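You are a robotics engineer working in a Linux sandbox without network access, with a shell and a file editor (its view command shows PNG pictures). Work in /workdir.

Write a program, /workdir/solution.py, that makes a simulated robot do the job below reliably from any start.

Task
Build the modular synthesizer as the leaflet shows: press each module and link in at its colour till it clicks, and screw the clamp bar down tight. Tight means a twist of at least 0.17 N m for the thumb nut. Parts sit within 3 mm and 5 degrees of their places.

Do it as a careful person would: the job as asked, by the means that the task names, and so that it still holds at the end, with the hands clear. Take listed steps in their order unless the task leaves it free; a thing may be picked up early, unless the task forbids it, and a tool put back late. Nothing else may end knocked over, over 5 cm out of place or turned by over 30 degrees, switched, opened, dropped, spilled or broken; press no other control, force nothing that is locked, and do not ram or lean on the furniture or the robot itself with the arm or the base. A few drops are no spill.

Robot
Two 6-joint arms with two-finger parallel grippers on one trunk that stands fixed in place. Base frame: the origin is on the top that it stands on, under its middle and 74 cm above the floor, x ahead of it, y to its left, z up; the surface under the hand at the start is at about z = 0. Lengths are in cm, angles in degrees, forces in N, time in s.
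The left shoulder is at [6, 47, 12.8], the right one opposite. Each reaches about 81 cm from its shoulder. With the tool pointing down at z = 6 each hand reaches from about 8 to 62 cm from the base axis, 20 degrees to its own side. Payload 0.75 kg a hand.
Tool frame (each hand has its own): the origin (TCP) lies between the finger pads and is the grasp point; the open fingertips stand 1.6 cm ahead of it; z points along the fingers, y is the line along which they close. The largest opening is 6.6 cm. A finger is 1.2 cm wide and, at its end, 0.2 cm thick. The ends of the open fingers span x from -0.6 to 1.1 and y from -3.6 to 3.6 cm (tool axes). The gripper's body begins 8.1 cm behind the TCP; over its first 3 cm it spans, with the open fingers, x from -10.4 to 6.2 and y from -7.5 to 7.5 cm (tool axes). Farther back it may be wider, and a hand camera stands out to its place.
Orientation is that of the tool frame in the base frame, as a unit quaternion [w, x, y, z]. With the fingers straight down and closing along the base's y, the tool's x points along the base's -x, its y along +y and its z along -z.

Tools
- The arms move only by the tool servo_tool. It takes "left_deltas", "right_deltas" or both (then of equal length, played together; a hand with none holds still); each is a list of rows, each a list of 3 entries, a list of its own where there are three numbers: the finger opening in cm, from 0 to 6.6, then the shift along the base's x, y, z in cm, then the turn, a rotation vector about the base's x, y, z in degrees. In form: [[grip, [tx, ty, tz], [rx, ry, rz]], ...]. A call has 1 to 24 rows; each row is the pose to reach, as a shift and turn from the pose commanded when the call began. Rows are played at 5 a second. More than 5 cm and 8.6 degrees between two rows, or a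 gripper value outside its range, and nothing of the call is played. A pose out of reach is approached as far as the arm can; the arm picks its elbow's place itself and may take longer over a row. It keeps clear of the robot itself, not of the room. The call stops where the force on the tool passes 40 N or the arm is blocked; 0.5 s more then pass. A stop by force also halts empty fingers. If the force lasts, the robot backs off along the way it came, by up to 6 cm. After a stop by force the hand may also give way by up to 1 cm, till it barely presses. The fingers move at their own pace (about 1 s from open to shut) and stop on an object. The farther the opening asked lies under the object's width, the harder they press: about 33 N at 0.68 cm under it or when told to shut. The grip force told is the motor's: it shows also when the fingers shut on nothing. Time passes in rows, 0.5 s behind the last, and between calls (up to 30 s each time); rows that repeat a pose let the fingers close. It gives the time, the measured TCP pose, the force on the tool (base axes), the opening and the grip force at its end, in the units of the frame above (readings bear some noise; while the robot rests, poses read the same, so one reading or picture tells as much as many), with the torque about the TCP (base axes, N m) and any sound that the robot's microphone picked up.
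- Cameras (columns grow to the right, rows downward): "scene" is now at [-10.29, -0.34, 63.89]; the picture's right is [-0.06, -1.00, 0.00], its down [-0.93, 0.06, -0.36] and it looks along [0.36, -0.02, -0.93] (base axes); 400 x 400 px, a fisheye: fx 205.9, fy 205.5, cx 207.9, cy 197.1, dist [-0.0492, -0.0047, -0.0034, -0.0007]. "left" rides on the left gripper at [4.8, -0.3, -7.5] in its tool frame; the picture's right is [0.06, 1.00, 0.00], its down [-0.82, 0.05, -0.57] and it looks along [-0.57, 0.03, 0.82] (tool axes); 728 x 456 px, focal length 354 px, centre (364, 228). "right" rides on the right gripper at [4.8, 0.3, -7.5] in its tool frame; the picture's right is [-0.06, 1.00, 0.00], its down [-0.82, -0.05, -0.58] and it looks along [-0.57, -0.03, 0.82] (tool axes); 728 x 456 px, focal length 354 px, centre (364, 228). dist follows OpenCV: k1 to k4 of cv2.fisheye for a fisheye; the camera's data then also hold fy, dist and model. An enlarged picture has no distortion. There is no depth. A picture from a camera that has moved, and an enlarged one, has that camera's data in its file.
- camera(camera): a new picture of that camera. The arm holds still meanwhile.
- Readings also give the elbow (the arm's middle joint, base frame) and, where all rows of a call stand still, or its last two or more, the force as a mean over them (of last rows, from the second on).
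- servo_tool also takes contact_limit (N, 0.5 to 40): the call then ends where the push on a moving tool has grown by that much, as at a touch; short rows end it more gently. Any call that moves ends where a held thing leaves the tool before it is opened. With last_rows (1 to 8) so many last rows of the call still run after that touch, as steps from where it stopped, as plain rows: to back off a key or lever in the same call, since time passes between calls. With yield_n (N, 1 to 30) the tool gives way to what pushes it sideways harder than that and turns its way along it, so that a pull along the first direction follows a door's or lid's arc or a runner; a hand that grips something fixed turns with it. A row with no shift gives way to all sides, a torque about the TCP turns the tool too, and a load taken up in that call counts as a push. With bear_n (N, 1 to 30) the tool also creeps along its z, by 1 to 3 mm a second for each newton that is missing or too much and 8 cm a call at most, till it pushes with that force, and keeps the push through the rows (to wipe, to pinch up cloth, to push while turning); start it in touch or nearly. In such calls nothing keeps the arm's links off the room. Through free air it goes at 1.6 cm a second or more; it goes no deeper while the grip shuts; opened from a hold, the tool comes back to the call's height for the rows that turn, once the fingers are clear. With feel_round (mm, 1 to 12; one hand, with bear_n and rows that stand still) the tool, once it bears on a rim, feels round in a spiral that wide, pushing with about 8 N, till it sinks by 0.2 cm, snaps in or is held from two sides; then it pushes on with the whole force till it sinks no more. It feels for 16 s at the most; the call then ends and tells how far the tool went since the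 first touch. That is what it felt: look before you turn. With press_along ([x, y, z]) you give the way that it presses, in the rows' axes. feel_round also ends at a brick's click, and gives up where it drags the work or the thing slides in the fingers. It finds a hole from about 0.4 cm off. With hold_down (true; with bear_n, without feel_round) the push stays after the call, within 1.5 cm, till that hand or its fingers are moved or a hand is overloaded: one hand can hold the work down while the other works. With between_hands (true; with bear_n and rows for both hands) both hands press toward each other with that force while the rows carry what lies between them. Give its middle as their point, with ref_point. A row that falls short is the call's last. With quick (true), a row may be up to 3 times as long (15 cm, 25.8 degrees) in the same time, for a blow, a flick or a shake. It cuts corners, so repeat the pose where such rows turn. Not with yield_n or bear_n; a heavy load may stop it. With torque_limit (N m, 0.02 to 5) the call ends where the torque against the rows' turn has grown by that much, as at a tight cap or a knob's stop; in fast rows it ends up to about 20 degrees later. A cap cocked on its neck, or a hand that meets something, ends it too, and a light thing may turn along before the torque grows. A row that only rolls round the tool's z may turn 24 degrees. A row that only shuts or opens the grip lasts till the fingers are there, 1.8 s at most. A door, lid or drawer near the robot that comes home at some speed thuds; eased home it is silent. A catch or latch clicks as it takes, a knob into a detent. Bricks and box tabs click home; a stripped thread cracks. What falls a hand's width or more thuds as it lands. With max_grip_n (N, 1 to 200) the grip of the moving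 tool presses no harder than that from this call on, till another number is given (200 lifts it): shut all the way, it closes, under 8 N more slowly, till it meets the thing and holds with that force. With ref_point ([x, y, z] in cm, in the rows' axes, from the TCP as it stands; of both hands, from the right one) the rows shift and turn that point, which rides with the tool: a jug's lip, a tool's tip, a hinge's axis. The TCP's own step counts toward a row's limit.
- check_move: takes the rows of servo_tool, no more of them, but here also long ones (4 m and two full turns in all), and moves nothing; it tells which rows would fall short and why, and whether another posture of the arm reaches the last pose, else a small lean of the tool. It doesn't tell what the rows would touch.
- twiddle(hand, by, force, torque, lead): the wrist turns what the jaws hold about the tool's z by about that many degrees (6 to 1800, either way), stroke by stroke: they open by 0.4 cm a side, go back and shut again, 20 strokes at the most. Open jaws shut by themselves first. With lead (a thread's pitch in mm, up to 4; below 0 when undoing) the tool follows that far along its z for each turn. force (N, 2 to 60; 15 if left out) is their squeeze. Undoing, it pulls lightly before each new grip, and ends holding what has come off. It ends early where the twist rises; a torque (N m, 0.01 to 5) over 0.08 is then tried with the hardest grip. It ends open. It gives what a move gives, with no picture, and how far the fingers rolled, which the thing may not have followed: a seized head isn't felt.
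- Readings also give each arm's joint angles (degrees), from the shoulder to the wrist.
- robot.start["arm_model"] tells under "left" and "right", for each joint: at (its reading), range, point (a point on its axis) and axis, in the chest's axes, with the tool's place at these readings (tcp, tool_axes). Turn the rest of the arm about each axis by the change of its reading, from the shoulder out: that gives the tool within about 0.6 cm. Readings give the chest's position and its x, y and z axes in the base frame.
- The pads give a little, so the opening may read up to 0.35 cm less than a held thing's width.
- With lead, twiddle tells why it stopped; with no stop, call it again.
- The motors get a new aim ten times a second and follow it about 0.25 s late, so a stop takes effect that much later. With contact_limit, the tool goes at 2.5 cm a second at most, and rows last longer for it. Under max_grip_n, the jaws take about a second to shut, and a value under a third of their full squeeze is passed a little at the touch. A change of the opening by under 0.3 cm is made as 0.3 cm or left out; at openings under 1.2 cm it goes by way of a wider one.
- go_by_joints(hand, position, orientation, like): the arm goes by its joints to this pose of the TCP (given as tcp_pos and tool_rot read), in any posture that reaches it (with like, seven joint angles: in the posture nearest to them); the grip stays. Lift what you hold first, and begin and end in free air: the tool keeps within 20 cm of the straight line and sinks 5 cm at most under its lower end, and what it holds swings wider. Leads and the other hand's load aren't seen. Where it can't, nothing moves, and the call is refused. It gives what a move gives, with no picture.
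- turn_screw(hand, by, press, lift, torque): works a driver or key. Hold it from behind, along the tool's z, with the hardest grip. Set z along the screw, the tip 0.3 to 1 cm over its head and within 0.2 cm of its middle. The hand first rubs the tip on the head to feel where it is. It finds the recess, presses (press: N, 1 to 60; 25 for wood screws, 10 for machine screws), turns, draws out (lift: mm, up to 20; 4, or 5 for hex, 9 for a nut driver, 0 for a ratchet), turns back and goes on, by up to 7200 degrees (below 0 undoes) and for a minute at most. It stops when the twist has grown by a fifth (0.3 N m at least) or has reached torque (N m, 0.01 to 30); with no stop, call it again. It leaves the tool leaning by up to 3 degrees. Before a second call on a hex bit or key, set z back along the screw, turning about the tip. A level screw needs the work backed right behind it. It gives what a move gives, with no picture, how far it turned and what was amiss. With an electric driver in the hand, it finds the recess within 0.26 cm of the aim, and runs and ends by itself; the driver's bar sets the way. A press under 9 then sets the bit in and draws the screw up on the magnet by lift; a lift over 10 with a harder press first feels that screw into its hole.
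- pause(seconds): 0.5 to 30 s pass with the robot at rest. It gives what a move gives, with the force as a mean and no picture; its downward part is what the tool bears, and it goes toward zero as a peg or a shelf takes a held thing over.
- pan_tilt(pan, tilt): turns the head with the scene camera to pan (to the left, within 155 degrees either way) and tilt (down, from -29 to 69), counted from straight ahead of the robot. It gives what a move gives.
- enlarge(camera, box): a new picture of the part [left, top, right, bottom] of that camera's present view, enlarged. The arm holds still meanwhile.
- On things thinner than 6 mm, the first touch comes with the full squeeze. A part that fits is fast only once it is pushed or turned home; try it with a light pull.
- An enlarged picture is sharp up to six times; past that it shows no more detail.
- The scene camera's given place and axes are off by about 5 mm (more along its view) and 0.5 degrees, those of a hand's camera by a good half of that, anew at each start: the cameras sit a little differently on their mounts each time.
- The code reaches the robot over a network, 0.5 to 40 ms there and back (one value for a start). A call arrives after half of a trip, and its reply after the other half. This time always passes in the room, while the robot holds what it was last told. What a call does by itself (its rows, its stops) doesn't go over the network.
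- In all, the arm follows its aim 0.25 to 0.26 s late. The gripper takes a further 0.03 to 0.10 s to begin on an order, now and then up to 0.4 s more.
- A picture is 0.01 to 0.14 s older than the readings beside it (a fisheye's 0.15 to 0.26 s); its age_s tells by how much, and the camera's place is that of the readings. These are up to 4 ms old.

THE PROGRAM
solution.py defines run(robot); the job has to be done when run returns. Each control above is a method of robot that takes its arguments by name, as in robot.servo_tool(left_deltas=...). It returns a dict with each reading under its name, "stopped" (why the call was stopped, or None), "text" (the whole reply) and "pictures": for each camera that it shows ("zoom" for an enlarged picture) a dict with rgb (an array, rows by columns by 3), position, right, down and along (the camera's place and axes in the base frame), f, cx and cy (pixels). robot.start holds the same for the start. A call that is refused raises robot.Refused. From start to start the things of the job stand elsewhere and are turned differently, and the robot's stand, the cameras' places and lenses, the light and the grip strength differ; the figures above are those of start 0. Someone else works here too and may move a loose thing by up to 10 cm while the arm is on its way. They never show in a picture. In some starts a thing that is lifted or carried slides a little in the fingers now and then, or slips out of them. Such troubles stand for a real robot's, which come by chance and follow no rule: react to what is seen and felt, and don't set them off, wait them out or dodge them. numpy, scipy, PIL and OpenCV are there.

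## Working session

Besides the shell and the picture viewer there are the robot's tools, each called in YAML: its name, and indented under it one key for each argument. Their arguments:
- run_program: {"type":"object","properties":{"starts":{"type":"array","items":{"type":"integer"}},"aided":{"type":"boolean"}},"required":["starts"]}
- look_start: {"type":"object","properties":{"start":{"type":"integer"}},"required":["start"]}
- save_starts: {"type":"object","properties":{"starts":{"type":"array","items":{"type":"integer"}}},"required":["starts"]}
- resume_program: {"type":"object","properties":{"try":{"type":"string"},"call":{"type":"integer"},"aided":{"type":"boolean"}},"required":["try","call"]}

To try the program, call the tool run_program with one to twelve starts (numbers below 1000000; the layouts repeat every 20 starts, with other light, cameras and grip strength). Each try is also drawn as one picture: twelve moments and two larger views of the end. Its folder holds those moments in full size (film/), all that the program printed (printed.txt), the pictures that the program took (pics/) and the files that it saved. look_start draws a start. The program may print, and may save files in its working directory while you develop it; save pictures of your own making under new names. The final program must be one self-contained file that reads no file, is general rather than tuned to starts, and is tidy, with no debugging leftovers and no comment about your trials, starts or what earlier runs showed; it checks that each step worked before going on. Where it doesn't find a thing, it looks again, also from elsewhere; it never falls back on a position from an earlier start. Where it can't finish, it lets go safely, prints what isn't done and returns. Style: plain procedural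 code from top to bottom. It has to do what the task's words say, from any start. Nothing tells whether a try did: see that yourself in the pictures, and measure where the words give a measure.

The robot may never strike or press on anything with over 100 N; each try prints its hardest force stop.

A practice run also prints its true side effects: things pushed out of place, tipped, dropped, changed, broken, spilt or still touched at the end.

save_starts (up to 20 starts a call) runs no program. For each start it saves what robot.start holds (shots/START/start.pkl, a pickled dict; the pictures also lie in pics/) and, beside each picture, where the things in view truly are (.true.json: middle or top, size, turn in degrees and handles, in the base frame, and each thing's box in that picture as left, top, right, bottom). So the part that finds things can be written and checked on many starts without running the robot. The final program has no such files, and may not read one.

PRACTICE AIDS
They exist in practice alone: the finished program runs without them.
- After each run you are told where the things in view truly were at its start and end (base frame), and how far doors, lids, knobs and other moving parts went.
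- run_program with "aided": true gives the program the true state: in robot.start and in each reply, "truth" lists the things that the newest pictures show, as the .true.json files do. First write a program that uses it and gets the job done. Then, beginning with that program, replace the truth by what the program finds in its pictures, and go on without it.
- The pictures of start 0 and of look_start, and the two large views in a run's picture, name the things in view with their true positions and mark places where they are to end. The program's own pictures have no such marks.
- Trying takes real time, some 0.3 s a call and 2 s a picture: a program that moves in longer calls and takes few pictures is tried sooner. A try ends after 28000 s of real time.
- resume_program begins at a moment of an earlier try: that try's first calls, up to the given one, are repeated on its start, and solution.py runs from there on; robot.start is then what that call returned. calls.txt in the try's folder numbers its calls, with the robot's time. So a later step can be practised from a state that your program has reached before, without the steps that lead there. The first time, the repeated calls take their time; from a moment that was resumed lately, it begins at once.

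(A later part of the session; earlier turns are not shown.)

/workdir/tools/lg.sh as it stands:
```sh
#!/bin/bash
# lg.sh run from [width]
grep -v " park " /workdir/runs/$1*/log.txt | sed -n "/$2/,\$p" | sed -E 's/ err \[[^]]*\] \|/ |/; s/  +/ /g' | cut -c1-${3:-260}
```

```bash
cd /workdir; tools/lg.sh 015 "carry  clamp" 230 | grep -vE "look|press [0-9]" | head -150
```

```text
[274 318s] carry clamp bar 
[274 318s] locate clamp bar
[274 318s] inspect clamp bar
[277 322s] plan r w1.4 l-15 (15/15) from [ 20.84 -17.55 2.04] t1 to [39.13 3.13 5.74]
[277 322s] pick clamp bar 
[293 344s] put clamp bar right case 
[309 360s] put clamp bar high 1.05 [-0.6 2.5 1.7]
[309 360s] let_go right
[311 362s] carry left thumb nut 
[311 362s] locate left thumb nut
[311 362s] inspect left thumb nut
[320 382s] hunt left thumb nut 24 [15.16 2.23 0.97] tilt 1 54/0.93/0.72
[320 382s] plan l w2.5 l0 (1/0) from [15.15 2.26 0.08] t1 to [39.21 12.04 7.19]
[320 382s] pick left thumb nut 
[325 392s] MISHAP the left thumb nut isn't where it was
[325 392s] MISHAP the left thumb nut isn't where it was
[325 392s] recover 
[325 392s] carry left thumb nut 
[325 392s] locate left thumb nut
[325 392s] inspect left thumb nut
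[328 394s] hunt left thumb nut 0 [14.42 1.53 0.88] tilt 0 55/0.00/0.00
[330 398s] hunt left thumb nut 0 [14.32 1.41 0.9 ] tilt 0 53/0.00/0.00
[330 398s] survey 
[339 407s] find left thumb nut True (array([ 9.4 , -1.99, 1.01]), 1, 'err [-0. 0.11 0.21] tilt 1/0')
[339 407s] inspect left thumb nut
[344 418s] hunt left thumb nut 35 [ 9.45 -1.95 0.94] tilt 2 54/0.96/0.98
[344 418s] plan l w2.5 l0 (1/0) from [ 9.47 -1.95 0.07] t1 to [39.26 11.93 7.17]
[344 418s] pick left thumb nut 
[358 444s] put left thumb nut left case 
[377 464s] put left thumb nut high -0.22 [ 4.4 -4.5 10.5]
[377 464s] screw left thumb nut left
[377 464s] range -25.0 155.0 height 0.48284566454971944 [-49.43 27.92 77.24 4.99 74.58 38.72]
[379 468s] roll 98.7 [-0.72 0.16 0.6 1.4 -1.12 -1.42] z 9.37 F [-0.6 3.7 -3.4] T [ 0.04 -0.16 0.06] 2.35 None
[380 471s] roll 155.0 [-0.81 -1.12 3.63 2.25 -4.72 -1.39] z 9.85 F [-7. 9.3 -1.5] T [-0.12 -0.04 0.09] 2.35 None
[382 472s] nut at [-0.11 0.02 1.43] [([13.4, 9.1, 0.8], None, -69.0), ([38.8, 12.0, 7.8], None, 112.0)] [[33.2, 3.0, 4.5]]
[392 488s] roll 34.5 [-0.78 0.23 0.8 1.95 -1.74 -1.1 ] z 10.52 F [-3.2 3.2 -1.2] T [ 0.12 -0.03 0.09] 0.0 None
[393 491s] roll 94.5 [-0.87 -0.88 3.3 1.66 -4.87 -0.89] z 10.88 F [-6.8 6.8 -1.6] T [-0.02 0.01 0.09] 0.0 None
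[394 493s] roll 154.5 [-0.57 -1.66 4.4 0.03 -6.32 0.06] z 10.8 F [-6.6 7.7 -1.3] T [-0.12 -0.02 0.09] 0.0 None
[396 495s] nut at [0.12 0.01 1.43] [([13.4, 9.1, 0.8], None, -69.0), ([38.8, 12.0, 7.8], None, 112.0)] [[33.2, 3.0, 4.5]]
[405 510s] roll 34.4 [-0.42 0.21 -0.04 1.67 -1.19 -0.99] z 10.16 F [-3.3 3.1 -4. ] T [-0.01 -0.07 0.04] 0.0 None
[406 512s] roll 94.4 [-0.57 -0.74 2.75 1.77 -4.45 -0.95] z 10.81 F [-6.9 6.4 -1.3] T [-0.02 0.02 0.11] 0.0 None
[407 515s] roll 154.4 [-0.38 -1.4 3.96 0.13 -5.62 -0.19] z 10.87 F [-0.5 0.8 1.3] T [-0.01 0.06 0.08] 0.0 None
[409 516s] nut at [ 0.13 -0.02 1.43] [([13.4, 9.1, 0.8], None, -69.0), ([38.8, 12.0, 7.8], None, 112.0)] [[33.2, 3.0, 4.5]]
[419 533s] reply servo_tool ['stopped in row 10 (left hand): the held thing left the tool; the commanded pose is now the measured one']
[419 533s] roll 28.0 [0. 0. 0. 0. 0. 0.] z 10.3 F [-1.7 0.5 -1.4] T [0.02 0.06 0.09] 0.0 stopped in row 10 (left hand): the held thing left the tool; the comma
[420 534s] creep 31.0 [-0. 0.03 -0.05 0. 0.06 -0.03] F [ 0.29 -0.62 0.16] T [-0.03 0.07 0.1 ] 0.0
[421 535s] creep 34.0 [-0. 0.06 -0.09 0.01 0.12 -0.04] F [ 0.96 -1.22 0.21] T [0.03 0.04 0.1 ] 0.0
[422 536s] creep 37.0 [-0.02 0.02 -0.03 0.02 0.01 0.19] F [ 0.53 -1.02 0.02] T [-0.03 0.03 0.11] 0.0
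[423 537s] creep 40.0 [ 0.01 -0. -0.01 0.25 0.19 -0.32] F [-1.06 0.18 0.33] T [0.11 0.01 0.07] 0.0
[424 538s] creep 43.0 [-0.02 0.08 -0.14 0.5 0.05 -0.49] F [-0.79 -0.57 0.03] T [0.03 0.08 0.06] 0.0
[425 539s] creep 46.0 [-0.03 -0.04 0.08 0.51 -0.36 -0.18] F [-4.32 4.02 -1.5 ] T [-0.07 0. 0.1 ] 0.0
[426 540s] creep 49.0 [-0.01 0.01 0.02 0.51 -0.32 -0.24] F [-4.54 3.95 -1.18] T [0.05 0.09 0.08] 0.0
[427 542s] creep 52.0 [-0.04 0.03 -0.04 0.63 0.08 -0.21] F [ 0.06 -0.71 1.03] T [0.04 0.13 0.12] 0.0
[428 543s] creep 55.0 [-0.04 -0.02 0.04 0.63 -0.04 -0.4 ] F [ 0.44 -1.25 0.36] T [-0.04 -0.01 0.08] 0.0
[429 544s] creep 58.0 [-0.13 0.02 -0.02 0.95 -0.37 -0.75] F [-5.44 4.76 -1.72] T [ 0. -0.14 0.06] 0.0
[430 545s] creep 61.0 [-0.08 0.01 0.05 0.81 -0.52 -0.13] F [-3.04 2.29 -0.46] T [0. 0.05 0.1 ] 0.0
[431 546s] creep 64.0 [-0.14 0.03 0.02 0.95 -0.27 -0.52] F [-3.04 1.92 -0.23] T [0.01 0.09 0.12] 0.0
[432 547s] creep 67.0 [-0.16 0.05 -0.01 0.95 -0.25 -0.68] F [-1.73 1.27 0.43] T [0.04 0.09 0.09] 0.0
[433 548s] creep 70.0 [-0.15 0.09 0. 0.94 -0.29 -0.56] F [-2.09 1.1 0.21] T [0. 0.05 0.1 ] 0.0
[434 550s] creep 73.0 [-0.17 -0.06 0.56 1.09 -1.07 -0.49] F [-7.99 7.54 -1.48] T [-0.01 -0.12 0.1 ] 0.0
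[435 551s] creep 76.0 [-0.13 -0.05 0.5 0.99 -0.87 -0.71] F [-6.58 6.1 -0.32] T [-0.02 0.11 0.11] 0.0
[436 552s] creep 79.0 [-0.16 -0.2 0.76 1.15 -1.25 -0.7 ] F [-6.7 5.94 -0.91] T [ 0. -0.12 0.07] 0.0
[437 553s] creep 82.0 [-0.17 -0.23 0.83 1.13 -1.28 -0.52] F [-7.74 7.77 -1.47] T [-0.06 0.04 0.12] 0.0
[438 554s] creep 85.0 [-0.24 -0.19 0.78 1.26 -1.17 -0.9 ] F [-7.75 7.28 -1.37] T [-0.07 0.05 0.08] 0.0
[439 555s] creep 88.0 [-0.24 -0.4 1.17 1.36 -1.4 -0.75] F [-7.13 6.47 -1.33] T [ 0.09 -0.06 0.08] 0.0
[440 556s] creep 91.0 [-0.28 -0.38 1.09 1.43 -1.11 -0.89] F [ 0.86 -1.74 1.16] T [0. 0.1 0.09] 0.0
[441 557s] creep 94.0 [-0.29 -0.41 1.11 1.39 -1.46 -0.79] F [-2.96 2.35 0.37] T [0.01 0.11 0.09] 0.0
[442 558s] creep 97.0 [-0.32 -0.39 1.08 1.42 -1.34 -0.51] F [-1.73 0.79 0.59] T [0.05 0.1 0.08] 0.0
[443 560s] creep 100.0 [-0.37 -0.46 1.2 1.51 -1.69 -1.03] F [-6.82 6.45 -0.87] T [ 0.05 -0.01 0.08] 0.0
[444 561s] creep 103.0 [-0.42 -0.41 1.12 1.59 -1.73 -1.29] F [-5.31 4.63 0.03] T [ 0. -0.13 0.09] 0.0
[445 562s] creep 106.0 [-0.46 -0.35 1.03 1.62 -1.59 -0.7 ] F [-4.51 4.48 -0.24] T [-0.02 0.09 0.07] 0.0
[446 563s] creep 109.0 [-0.44 -0.41 1.15 1.58 -1.91 -0.95] F [-6.18 6.16 -1.08] T [0.02 0.1 0.04] 0.0
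[447 564s] creep 112.0 [-0.42 -0.42 1.17 1.45 -1.85 -0.94] F [-4.94 4.61 -0.67] T [0.02 0.1 0.12] 0.0
[448 565s] creep 115.0 [-0.47 -0.57 1.43 1.61 -2.09 -1.16] F [-6.87 6.35 -0.99] T [0.02 0.11 0.04] 0.0
[449 566s] creep 118.0 [-0.46 -0.59 1.46 1.68 -2.17 -0.95] F [-6.87 6.71 -0.77] T [-0.03 -0.15 0.06] 0.0
[450 568s] creep 121.0 [-0.46 -0.63 1.49 1.63 -2. -1.05] F [-3.65 3.64 0.1 ] T [-0.02 0.12 0.09] 0.0
[451 569s] creep 124.0 [-0.48 -0.95 1.88 1.59 -2.8 -1.16] F [-8.2 7.91 -1.76] T [-0.11 -0.03 0.1 ] 0.0
[452 570s] creep 127.0 [-0.5 -0.88 1.76 1.54 -2.59 -0.8 ] F [-5.13 5.35 -0.42] T [-0.11 0.04 0.11] 0.0
[453 571s] creep 130.0 [-0.51 -0.9 1.81 1.49 -2.62 -1.02] F [-4.44 4.29 -0.47] T [-0.03 0.08 0.1 ] 0.0
[454 572s] creep 133.0 [-0.47 -0.91 1.86 1.53 -2.9 -1.19] F [-5.62 6.24 -0.86] T [-0.02 -0.13 0.06] 0.0
[455 573s] creep 136.0 [-0.42 -0.95 1.92 1.32 -2.93 -0.98] F [-8.1 8.18 -1.84] T [-0.06 0. 0.1 ] 0.0
[456 574s] creep 139.0 [-0.49 -0.96 1.96 1.28 -2.93 -0.79] F [-7.73 7.9 -1.66] T [-0.1 0.03 0.12] 0.0
[457 575s] creep 142.0 [-0.53 -1.18 2.21 1.38 -3.13 -1.06] F [-7.81 7.88 -1.69] T [-0.09 0.03 0.1 ] 0.0
[458 576s] creep 145.0 [-0.53 -1.22 2.27 1.33 -3.15 -0.83] F [-4.97 5.06 -0.32] T [-0.01 0.07 0.12] 0.0
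[459 578s] creep 148.0 [-0.52 -1.35 2.56 1.33 -3.55 -0.81] F [-8.12 8. -1.46] T [-0.02 -0.09 0.08] 0.0
[460 579s] creep 151.0 [-0.46 -1.41 2.67 1.12 -3.57 -0.51] F [-4.82 5.33 -1.08] T [0.01 0.05 0.08] 0.0
[461 580s] creep 154.0 [-0.53 -1.33 2.59 1.28 -3.68 -0.75] F [-7.3 7.59 -1.86] T [-0.01 -0.13 0.11] 0.0
[463 582s] nut at [ 0.22 -0.02 1.13] [([13.4, 9.1, 0.8], None, -69.0), ([38.6, 12.2, 7.8], None, 61.0)] [[33.1, 3.0, 4.5]]
[464 583s] carry right thumb nut 
[464 583s] locate right thumb nut
[464 583s] inspect right thumb nut
[467 588s] hunt right thumb nut 28 [13.49 9.12 1.07] tilt 1 51/0.92/0.88
[467 588s] plan r w2.5 l0 (2/0) from [13.49 9.08 0.2 ] t2 to [39.13 -5.95 7.19]
[467 588s] pick right thumb nut 
[488 620s] put right thumb nut right case 
[499 632s] put right thumb nut high 0.69 [ 3.4 3.9 12.4]
[499 632s] screw right thumb nut right
[499 632s] range -165.0 155.0 height 1.3842772245555848 [ 51.31 36.07 62.21 0.67 80.52 140.01]
[501 634s] roll 155.0 [-0.11 0.37 -0.03 0.49 -0.32 -0.29] z 9.85 F [ 1.2 3.2 -1.8] T [ 0.13 -0.02 0.08] 2.38 None
[503 636s] nut at [-0.24 -0.21 1.43] [([34.2, -9.9, 2.2], None, -95.0)] [[33.1, 3.0, 4.5]]
[517 659s] roll -105.3 [-0.62 0.21 0.88 1.77 -1.76 -0.69] z 10.67 F [-6.2 -9.7 -3.4] T [ 0.09 -0.06 0.12] 0.0 None
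[518 662s] roll -45.3 [-0.79 -1.66 4.87 1.83 -5.76 -0.63] z 11.05 F [ -7.3 -10.8 -1.7] T [-0.12 0.02 0.08] 0.0 None
[519 664s] roll 14.7 [-0.61 -2.76 6.77 0.04 -7.57 0.19] z 11.02 F [ -9.8 -11.6 -2.8] T [-0.01 -0.03 0.12] 0.0 None
[520 667s] roll 74.7 [ 0.05 -2.68 5.08 -1.73 -5.26 0.63] z 10.21 F [ 9.7 14.2 1.2] T [-0.13 -0.02 0.06] 0.0 None
[521 670s] roll 134.7 [ 0.21 -0.87 1.7 -1.74 -1.81 0.65] z 10.11 F [11.3 14.7 0.7] T [-0.05 0.12 0.1 ] 0.0 None
[522 671s] roll 155.0 [ 0.24 -0.4 0.78 -1.46 -0.81 0.4 ] z 10.07 F [10.2 10.4 -0.4] T [0.03 0.01 0.07] 0.0 None
[524 674s] nut at [-0.02 0.02 1.42] [([34.2, -9.9, 2.2], None, -95.0)] [[33.1, 3.0, 4.5]]
[536 695s] roll -105.7 [-0.63 -0.1 1.92 1.54 -2.78 -0.49] z 10.94 F [ -7.4 -10.5 -2.9] T [0.07 0. 0.09] 0.0 None
[537 698s] roll -45.7 [-0.76 -1.86 5. 1.56 -5.37 -0.57] z 10.92 F [4.4 4.8 2. ] T [-0.11 0.01 0.12] 0.0 None
[538 701s] roll 14.3 [-0.64 -2.51 6.1 -0.04 -6.79 0.35] z 10.9 F [-2.6 -4.1 0. ] T [-0.1 0.03 0.08] 0.0 None
[539 704s] roll 74.3 [ 0.1 -2.66 4.73 -1.79 -5.02 0.97] z 10.04 F [11.1 13.5 1.9] T [-0.06 0.13 0.12] 0.0 None
[540 706s] roll 134.3 [ 0.11 -1.24 2.15 -1.69 -2.3 1.05] z 10.0 F [10.1 11.8 0.4] T [0.05 0.07 0.09] 0.0 None
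[541 708s] roll 155.0 [ 0.16 -0.52 0.87 -1.37 -1.14 0.74] z 9.99 F [11.6 13.6 1.8] T [-0.09 0.03 0.09] 0.0 None
[543 710s] nut at [-0.03 0.03 1.42] [([34.2, -9.9, 2.2], None, -95.0)] [[33.1, 3.0, 4.5]]
[555 732s] roll -105.7 [-0.74 0.22 0.8 1.87 -1.86 -0.52] z 10.66 F [ -7.4 -10. -2.7] T [ 0.02 -0.08 0.07] 0.0 None
[556 734s] roll -45.7 [-0.78 -1.83 4.91 1.8 -5.53 -0.36] z 10.92 F [0.1 0.1 1.1] T [-0.12 0.04 0.06] 0.0 None
[557 737s] roll 14.3 [-0.49 -2.56 6.34 -0.1 -7.25 0.18] z 10.98 F [-10.6 -13.4 -1.8] T [ 0.06 -0.1 0.11] 0.0 None
[558 740s] roll 74.3 [ 0.28 -2.53 4.78 -1.96 -5.09 1.29] z 10.2 F [ 9.2 12.6 1.9] T [-0.1 0.05 0.11] 0.0 None
[559 743s] roll 134.3 [ 0.31 -0.83 1.22 -1.78 -1.52 0.94] z 9.9 F [ 9.7 10.6 -0.8] T [0.05 0. 0.08] 0.0 None
[560 744s] roll 155.0 [ 0.34 -0.21 0.31 -1.53 -0.59 0.98] z 10.0 F [11.7 12.6 1.1] T [-0.14 0.02 0.11] 0.0 None
[562 746s] nut at [-0.01 0.01 1.42] [([34.2, -9.9, 2.2], None, -95.0)] [[33.1, 3.0, 4.5]]
[574 768s] roll -105.6 [-0.64 0.09 0.79 1.76 -1.86 -0.42] z 10.56 F [-6.6 -9.8 -3.2] T [ 0.05 -0.08 0.11] 0.0 None
[575 770s] roll -45.6 [-0.75 -1.62 4.49 1.68 -5.46 -0.4 ] z 10.92 F [-5.9 -8.6 -1.5] T [-0.1 -0.02 0.08] 0.0 None
[576 773s] roll 14.4 [-0.61 -2.59 6.25 0.07 -7.05 0.27] z 10.94 F [-5.3 -6.2 -1.2] T [-0.07 0.02 0.09] 0.0 None
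[577 776s] roll 74.4 [ 0.06 -2.75 5.03 -1.63 -5.13 0.68] z 10.14 F [10.9 12.6 2.2] T [-0.06 0.08 0.05] 0.0 None
[578 779s] roll 134.4 [ 0.24 -1.07 1.72 -1.78 -1.94 1.11] z 9.98 F [10.4 11.9 0.3] T [-0.01 0.04 0.07] 0.0 None
[579 780s] roll 155.0 [ 0.21 -0.52 0.9 -1.22 -1.21 0.81] z 10.05 F [11.4 13. 1. ] T [-0.06 0.08 0.05] 0.0 None
[581 782s] nut at [-0.04 -0.01 1.41] [([34.2, -9.9, 2.2], None, -95.0)] [[33.1, 3.0, 4.5]]
[593 804s] roll -105.4 [-0.81 0.48 0.27 2.05 -1.28 -0.63] z 10.55 F [-5.1 -6.2 -3.8] T [ 0.03 -0.09 0.08] 0.0 None
[594 807s] roll -45.4 [-0.92 -1.44 4.4 2.05 -5.5 -0.6 ] z 10.95 F [-7.8 -9.9 -1.7] T [ 0. -0.03 0.08] 0.0 None
[595 810s] roll 14.6 [-0.62 -2.61 6.41 0.13 -7.57 0.11] z 10.91 F [-11. -13.1 -3.9] T [ 0.03 -0.11 0.07] 0.0 None
[596 812s] roll 74.6 [ 0.14 -2.77 5.55 -2.04 -5.82 1.2 ] z 10.31 F [ 8.2 11.2 1.9] T [-0.12 0.02 0.1 ] 0.0 None
[597 815s] roll 134.6 [ 0.24 -0.85 1.74 -2.09 -2.08 1.18] z 10.09 F [ 7.1 7.9 -0.1] T [ 0.07 -0.03 0.09] 0.0 None
[598 816s] roll 155.0 [ 0.21 -0.44 0.69 -1.54 -0.94 1.04] z 9.92 F [12.6 13.3 1.1] T [-0.04 0.07 0.08] 0.0 None
[600 819s] nut at [-0.01 0.02 1.41] [([34.2, -9.9, 2.2], None, -95.0)] [[33.1, 3.0, 4.5]]
[612 839s] settle left [-0.13 -0.15 -0.19 -0.31 0.6 -0.03] [6.6 7.1 2.9]
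[617 846s] roll -105.3 [-0.26 -0.27 0.7 0.61 -1.3 -0.33] z 10.16 F [-1.8 -2.9 0. ] T [0.08 0.01 0.09] 0.0 None
[618 849s] roll -45.3 [-0.54 -0.89 1.8 1.14 -2.86 -0.52] z 10.17 F [ -9.6 -13.6 -1.7] T [ 0.13 -0.01 0.09] 0.0 None
[619 852s] roll 14.7 [-0.51 -1.36 2.55 0.26 -3.44 -0.04] z 10.11 F [-7.5 -9. -0.9] T [ 0.08 -0.04 0.1 ] 0.0 None
[620 855s] roll 74.7 [-0.37 -1.54 2.46 -0.77 -3.13 0.24] z 9.9 F [-1.2 -0.3 -0.7] T [ 0.07 -0.1 0.14] 0.0 None
[621 857s] roll 134.7 [-0.23 -1.52 1.09 -0.79 -1.41 0.51] z 9.2 F [ 7.6 9.6 -0.8] T [0.05 0.03 0.1 ] 0.0 None
[622 859s] roll 155.0 [-0.25 -1.02 0.39 -0.63 -1.13 0.21] z 9.29 F [ 3. 4.6 -1.4] T [-0.04 -0.03 0.1 ] 0.0 None
[624 861s] nut at [-0.03 0.01 1.41] [([34.2, -9.9, 2.2], None, -95.0)] [[33.1, 3.0, 4.5]]
[637 884s] roll -105.7 [-0.69 0.21 1.22 1.83 -2.21 -0.71] z 10.86 F [ -7.9 -11.4 -3.7] T [ 0.05 -0.12 0.11] 0.0 None
[638 886s] roll -45.7 [-0.81 -1.46 4.48 1.99 -5.59 -0.43] z 11.03 F [ -9.7 -14.4 -2.9] T [ 0.1 -0.06 0.1 ] 0.0 None
[639 889s] roll 14.3 [-0.48 -2.56 6.21 -0.18 -7.44 0.16] z 10.93 F [-5.7 -6.7 -1.1] T [-0.09 -0.02 0.1 ] 0.0 None
[640 892s] roll 74.3 [ 0.24 -2.73 5.03 -1.96 -5.44 0.97] z 10.14 F [ 8.9 11.7 1.4] T [-0.04 -0.04 0.09] 0.0 None
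[641 894s] roll 134.3 [ 0.31 -1.09 1.85 -1.93 -2.02 1.22] z 9.99 F [11.1 12.6 0.6] T [-0.04 0.07 0.08] 0.0 None
[642 896s] roll 155.0 [ 0.3 -0.24 0.34 -1.29 -0.41 0.37] z 9.98 F [12. 13.2 1. ] T [-0.06 0.06 0.09] 0.0 None
[644 898s] nut at [-0.02 -0. 1.41] [([34.2, -9.9, 2.2], None, -95.0)] [[33.1, 3.0, 4.5]]
```

```bash
cd /workdir && ls && ls dev tools runs | head -80 && wc -l dev/*.py && cat build.sh
```

```text
__pycache__
build.sh
dev
old
pics
runs
shots
solution.py
start0
tools
view
dev:
a2_parts.py
a_geom.py
b_see.py
c_kin.py
d_find.py
e_move.py
f_look.py
g_plan.py
h_handle.py
i_job.py
z_debug.py

runs:
002_start1
003_start1
004_start1
005_start1
006_start1
007_start0
007_start11
007_start12
007_start14
007_start16
007_start19
007_start2
007_start6
008_start2
008_start9
009_start2
010_start2
011_start2
012_start2
013_start2
014_start2
015_start2

tools:
dimfit.py
lg.sh
mont.py
vis.py
  132 dev/a2_parts.py
  160 dev/a_geom.py
  210 dev/b_see.py
   55 dev/c_kin.py
  192 dev/d_find.py
  168 dev/e_move.py
  171 dev/f_look.py
  145 dev/g_plan.py
  181 dev/h_handle.py
   83 dev/i_job.py
  110 dev/z_debug.py
 1607 total
#!/bin/bash
cd /workdir
cat dev/[a-y]_*.py > /dev/null
F="dev/a_geom.py dev/a2_parts.py $(ls dev/[b-y]_*.py)"
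if [ "$1" = final ]; then cat $F > solution.py; else cat $F $1 dev/z_debug.py > solution.py; fi
python3 -m py_compile solution.py && wc -l solution.py
```

```bash
cd /workdir && cat dev/a_geom.py dev/a2_parts.py
```

```text
import itertools
from types import SimpleNamespace

import cv2
import numpy as np
from scipy.linalg import block_diag
from scipy.spatial import ConvexHull
from scipy.spatial.transform import Rotation

# ---------------------------------------------------------------- poses (4 x 4, cm and degrees)

UP = np.array([0.0, 0.0, 1.0])


def turn(x=0.0, y=0.0, z=0.0):
    """Pose that turns by this rotation vector."""
    pose = np.eye(4)
    pose[:3, :3] = cv2.Rodrigues(np.radians([x, y, z]))[0]
    return pose


def shift(x=0.0, y=0.0, z=0.0):
    pose = np.eye(4)
    pose[:3, 3] = x, y, z
    return pose


def inverse(pose):
    back = np.eye(4)
    back[:3, :3] = pose[:3, :3].T
    back[:3, 3] = -pose[:3, :3].T @ pose[:3, 3]
    return back


def apply(pose, points):
    return np.asarray(points, float) @ pose[:3, :3].T + pose[:3, 3]


def gap(start, goal):
    """Shift and rotation vector, in base axes, that lead from one pose to another."""
    spin = Rotation.from_matrix(goal[:3, :3] @ start[:3, :3].T).as_rotvec(degrees=True)
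    return np.concatenate([goal[:3, 3] - start[:3, 3], spin])


def moved(pose, step):
    """The pose after a step as gap() gives it."""
    new = turn(*step[3:]) @ pose
    new[:3, 3] = pose[:3, 3] + step[:3]
    return new


def spreads(across, up, tilt, yaw):
    """Covariance of a pose from its spreads: sideways and upward, in tilt and in yaw."""
    return np.diag(np.square([across, across, up, tilt, tilt, yaw], dtype=float))


def size(vector):
    return float(np.linalg.norm(vector))


def unit(vectors):
    return vectors / np.maximum(np.linalg.norm(vectors, axis=-1, keepdims=True), 1e-9)


def heading(vector):
    return float(np.degrees(np.arctan2(vector[1], vector[0])))


def angle(a, b):
    return float(np.degrees(np.arccos(np.clip(unit(a) @ unit(b), -1, 1))))


# ---------------------------------------------------------------- shapes made of convex solids

def block(x, y, z, bevel=0.0):
    """Corners of a box given by its three ranges."""
    corners = np.array(list(itertools.product(x, y, z)), float)
    if not bevel:
        return corners
    inward = np.sign(corners.mean(0) - corners) * bevel
    return np.concatenate([corners + inward * keep for keep in 1 - np.eye(3)])


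def lathe(x, y, *rings, sides=20):
    """Corners of an upright round solid given by (radius, height) rings."""
    around = np.arange(sides) * 2 * np.pi / sides
    return np.concatenate([np.stack([x + r * np.cos(around), y + r * np.sin(around), np.full(sides, z)], 1)
                           for r, z in rings])


def both(half, middle=0.0):
    return middle - half, middle + half


def shape(solids):
    """Faces and edges of a list of (colour, corners)."""
    faces, ends, normals, owner, first = [], [], [], [], 0
    for index, (_, corners) in enumerate(solids):
        hull = ConvexHull(corners)
        faces.append(np.unique(hull.equations.round(6), axis=0))
        for a, k in itertools.product(range(len(hull.simplices)), range(3)):
            b = hull.neighbors[a, k]
            if a < b and hull.equations[a, :3] @ hull.equations[b, :3] < 0.99999:
                ends.append(first + np.delete(hull.simplices[a], k))
                normals.append(hull.equations[[a, b], :3])
                owner.append(index)
        first += len(corners)
    corners = np.concatenate([c for _, c in solids])
    middles = np.array([c.mean(0) for _, c in solids])
    radii = np.array([np.linalg.norm(c - c.mean(0), axis=1).max() for _, c in solids])
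    return SimpleNamespace(colours=[colour for colour, _ in solids], faces=faces, corners=corners, middles=middles,
                           radii=radii, ends=np.array(ends), normals=np.array(normals), owner=np.array(owner),
                           planes=np.concatenate(faces), firsts=np.cumsum([0] + [len(f) for f in faces[:-1]]),
                           low=corners.min(0), high=corners.max(0))


def cloud(solids, spacing):
    """Points all over the surface of a list of (colour, corners), the outermost corners among them."""
    points = []
    for _, corners in solids:
        for triangle in corners[ConvexHull(corners).simplices]:
            count = int(1.5 * np.linalg.norm(triangle - triangle[[1, 2, 0]], axis=1).max() / spacing) + 1
            shares = [(i, j, count - i - j) for i in range(count + 1) for j in range(count + 1 - i)]
            points.append(np.array(shares) / count @ triangle)
    points = np.concatenate(points)
    points = points[np.argsort(-np.linalg.norm(points - points.mean(0), axis=1), kind="stable")]
    return points[np.unique(np.floor(points / spacing), axis=0, return_index=True)[1]]


def clearance(things, points, far=3.0):
    """Each point's distance from the nearest solid, negative inside one; distances end at far."""
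    room = np.full(len(points), far)
    for thing in things:
        form, local = thing.shape, (points - thing.pose[:3, 3]) @ thing.pose[:3, :3]
        near = np.flatnonzero(((local > form.low - far) & (local < form.high + far)).all(1))
        if len(near):
            over = form.planes[:, :3] @ local[near].T + form.planes[:, 3:]
            room[near] = np.minimum(room[near], np.maximum.reduceat(over, form.firsts).min(0))
    return room


def cast(things, origin, rays):
    """For each unit ray: the distance to the nearest solid, its thing's index and its own."""
    depth = np.full(len(rays), np.inf)
    hit_thing, hit_solid = np.full(len(rays), -1), np.full(len(rays), -1)
    for index, thing in enumerate(things):
        start, ways = apply(inverse(thing.pose), origin), rays @ thing.pose[:3, :3]
        to_middle = thing.shape.middles - start
        near = (to_middle ** 2).sum(1) - (ways @ to_middle.T) ** 2 < thing.shape.radii ** 2
        for solid in np.flatnonzero(near.any(0)):
            chosen, faces = np.flatnonzero(near[:, solid]), thing.shape.faces[solid]
            slope = ways[chosen] @ faces[:, :3].T
            reach = -(faces[:, :3] @ start + faces[:, 3]) / np.where(np.abs(slope) < 1e-9, 1e-9, slope)
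            enter = np.where(slope <= -1e-9, reach, -np.inf).max(1)
            leave = np.where(slope > -1e-9, reach, np.inf).min(1)
            better = (enter < leave) & (enter > 0) & (enter < depth[chosen])
            chosen = chosen[better]
            depth[chosen], hit_thing[chosen], hit_solid[chosen] = enter[better], index, solid
    return depth, hit_thing, hit_solid

# ---------------------------------------------------------------- the kit

# The leaflet's order, which is also that of the bays, with the colours of each module's two jacks and its knobs' places.
MODULES = {"orange": (("black", "red"), (0,)), "purple": (("red", "yellow"), (-0.9, 0.9)),
           "white": (("yellow", "blue"), (0,)), "pink": (("blue", "black"), (-0.9, 0.9))}
LINKS = ("blue", "yellow", "red")
BOARD_TOP, CASE_TOP, PANEL, BODY, JACK_TOP, JACK_ROW, PITCH = 1.1, 4.2, 0.25, 3.45, 1.05, -4.7, 3.8
STUD_X, STUD_Y, STUD_TOP, BAR_HEIGHT, PIN = 9.0, 5.75, 2.6, 0.9, 0.8


def module_solids(colour):
    """Origin: the middle of the panel's underside; the jacks lie toward -y."""
    solids = [(colour, block(both(1.8), both(6.4), (0, PANEL))),
              ("tin", np.concatenate([block(both(1.62), both(4.8), (0.4 - BODY, 0)),
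                                      block(both(1.22), both(4.58), (-BODY,))])),
              ("black", block(both(0.6), both(1.5), (1.2, 2.55), 0.1))]
    jacks, knobs = MODULES[colour]
    for side, jack in zip((-1, 1), jacks):
        solids += [(jack, lathe(0.95 * side, JACK_ROW, (0.59, PANEL), (0.59, JACK_TOP))),
                   ("any", block(both(0.47), both(0.2, 1.18 * side), (PANEL, 1.2)))]
    return solids + [("black", lathe(x, 3.4, (0.53, PANEL), (0.53, 1.06))) for x in knobs]


def case_solids():
    """Origin: the middle of its top; the colour labels lie toward -y."""
    solids = [("black", block(both(7.5), (-7, -4.9), (-3.9, 0))), ("black", block(both(7.5), (4.9, 7), (-3.9, 0))),
              ("black", block(both(7.5), both(4.9), (-3.9, -3.52))), ("green", block(both(7.5), both(2.5), (-3.52, -3.5)))]
    for side in (-1, 1):
        solids += [("wood", block((7.5 * side, 10.3 * side), both(7), (-3.9, 0), 0.09)),
                   ("steel", lathe(STUD_X * side, STUD_Y, (0.29, 0), (0.29, 2.2), (0.12, STUD_TOP), sides=12)),
                   ("steel", lathe(STUD_X * side, STUD_Y, (0.56, 0), (0.56, PANEL)))]
    for bay, colour in enumerate(MODULES):
        x = (bay - 1.5) * PITCH
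        solids += [(colour, block(both(1.55, x), (-6.93, -5.02), (0, 0.01))),
                   (colour, block(both(1.55, x), (-7.01, -7), (-1.3, -0.28))),
                   ("brass", block(both(0.43, x), both(1.52), (-3.5, -3.49)))]
    solids.append(("hidden", block(both(9.5), both(6.2), (-CASE_TOP, -3.9))))
    return solids + [("hidden", block(both(0.15, k * PITCH), both(4.9), (-3.5, -0.05))) for k in range(-2, 3)]


def link_solids(colour):
    """Origin: between the roots of the pins, which point down."""
    pins = [("brass", lathe(x, 0, (0.08, -PIN), (0.2, 0.2 - PIN), (0.2, 0), sides=8)) for x in both(0.95)]
    return [(colour, block(both(1.5), both(0.61), (0, 1.82), 0.15))] + pins


def nut_solids():
    """Origin: the middle of its underside."""
    return [("brass", lathe(0, 0, (1.26, 0.5), (1.26, 1.5), (1.2, 1.55))), ("brass", lathe(0, 0, (0.74, 0), (0.74, 0.5))),
            *(("hole", lathe(0, 0, (0.32, z - 0.005), (0.32, z + 0.005), sides=12)) for z in (0, 1.55))]


def bar_solids():
    """Origin: the middle of its underside."""
    holes = [("hole", lathe(x, 0, (0.4, z - 0.005), (0.4, z + 0.005))) for x in both(STUD_X) for z in (0, BAR_HEIGHT)]
    return [("steel", block(both(10), both(0.7), (0, BAR_HEIGHT)))] + holes


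def board_solids():
    """Origin: the middle of its underside. It bears three pairs of sockets and two rests for the bar."""
    sockets = [("white", lathe(x + side, -8.5, (0.59, BOARD_TOP), (0.59, 1.9))) for x in (-27, -20.5, -14) for side in both(0.95)]
    rests = [("white", block(both(0.4, x), both(0.95, -10), (BOARD_TOP, 1.9))) for x in (15.5, 25.5)]
    return [("green", block(both(32.76), both(12.26), (BOARD_TOP - 0.01, BOARD_TOP))),
            ("table", block(both(33), both(12.5), (0, BOARD_TOP - 0.01)))] + sockets + rests


def leaflet_solids():
    """A tent of card; origin: the middle of its footprint."""
    return [("white", np.concatenate([block(both(21), both(9.65), (0,)), block(both(21), both(0.1), (26.5,))]))]


def stand_solids():
    """The robot's own mast and the feet of its arms, in the base frame."""
    mast = np.concatenate([lathe(0, 0, (3.6, 0), sides=8), lathe(-11, 0, (4.5, 50), sides=8)])
    solids = [lathe(0, 0, (5.4, 0), (5.4, 1), (4, 7), sides=12), mast]
    for y in both(47):
        solids += [lathe(6, y, (11, 0), (11, 1.2), sides=12), lathe(6, y, (8, 0), (7.5, 17), sides=12)]
    return [("hidden", corners) for corners in solids]


def finger_solids(sections, width, colour="hidden"):
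    """Both fingers at this opening, in the tool frame, from sections given as (z, range of x, range of y)."""
    corners = np.concatenate([block(x, np.add(y, width / 2), (z,)) for z, x, y in sections])
    return [(colour, corners * [1, side, 1]) for side in (-1, 1)]


# A finger's bulk, what it may hide from its camera, and its tip as that camera sees it.
FINGER = ((1.6, (-0.3, 0.9), (0, 0.25)), (-5.0, (-2.4, 3.0), (0.2, 2.5)), (-8.1, (-3.0, 3.1), (0.3, 3.2)))
FINGER_SHADE = ((1.75, (-0.35, 1.1), (-0.1, 0.4)), (-4.6, (-2.6, 3.2), (0.1, 2.8)), (-6.6, (-3.1, 3.3), (0.1, 2.9)))
FINGER_TIP = ((1.6, (-0.15, 0.87), (0.03, 0.1)), (-1.5, (-1.78, 1.36), (0.62, 2.02)))
HAND_BODY = [("hidden", corners) for corners in (
    block(both(3.5), both(7.5), (-11, -8.1), 0.6), block(both(3.2), both(3), (-23, -11), 0.6),
    block((-10.5, -3), both(2.3), (-14, -8.1), 0.5), block((3, 6.2), both(1.6), (-10.5, -7.2), 0.5))]

# How a part rests on a level surface, and how many of these ways, from the first on, are usual.
RESTS = {
    "case": [np.eye(4)],
    "module": [np.eye(4), turn(y=86.5), turn(y=-86.5)],
    "link": [turn(x=90), np.eye(4), turn(x=180), turn(y=90)],
    "nut": [np.eye(4), turn(x=180), turn(x=90), turn(x=44)],
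    "bar": [np.eye(4), turn(x=90)],
}
USUAL = {"case": 1, "module": 3, "link": 2, "nut": 1, "bar": 1}
MIDDLES = {"case": (0, 0, -2), "module": (0, 0, -0.45), "link": (0, 0, 0.7), "nut": (0, 0, 0.9), "bar": (0, 0, 0.45)}

# Turns that leave a part looking the same.
ALIKE = {
    "case": [np.eye(4)],
    "module": [np.eye(4)],
    "link": [np.eye(4), turn(z=180)],
    "nut": [turn(z=yaw) for yaw in range(0, 360, 15)],
    "bar": [turn(z=yaw) @ flip for yaw in (0, 180) for flip in (np.eye(4), shift(z=BAR_HEIGHT) @ turn(x=180))],
}


def new_thing(name, kind, solids, pose=None):
    thing = SimpleNamespace(name=name, kind=kind, solids=solids, shape=shape(solids), pose=pose, seat=None, fitted=False,
                            match=0.0, sighted=0, likeness=0.0)
    if kind in MIDDLES:
        thing.span = size(thing.shape.high - thing.shape.low)
        thing.skin = cloud(solids, np.clip(thing.span / 16, 0.3, 0.9))
    return thing


def middle(thing):
    return apply(thing.pose, MIDDLES[thing.kind])


def resting(thing, rest, yaw, spot):
    """The pose of a part that rests this way with its middle over a spot of a level surface."""
    pose = turn(z=yaw) @ rest @ shift(*np.negative(MIDDLES[thing.kind]))
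    return shift(spot[0], spot[1], spot[2] - apply(pose, thing.shape.corners)[:, 2].min()) @ pose
```

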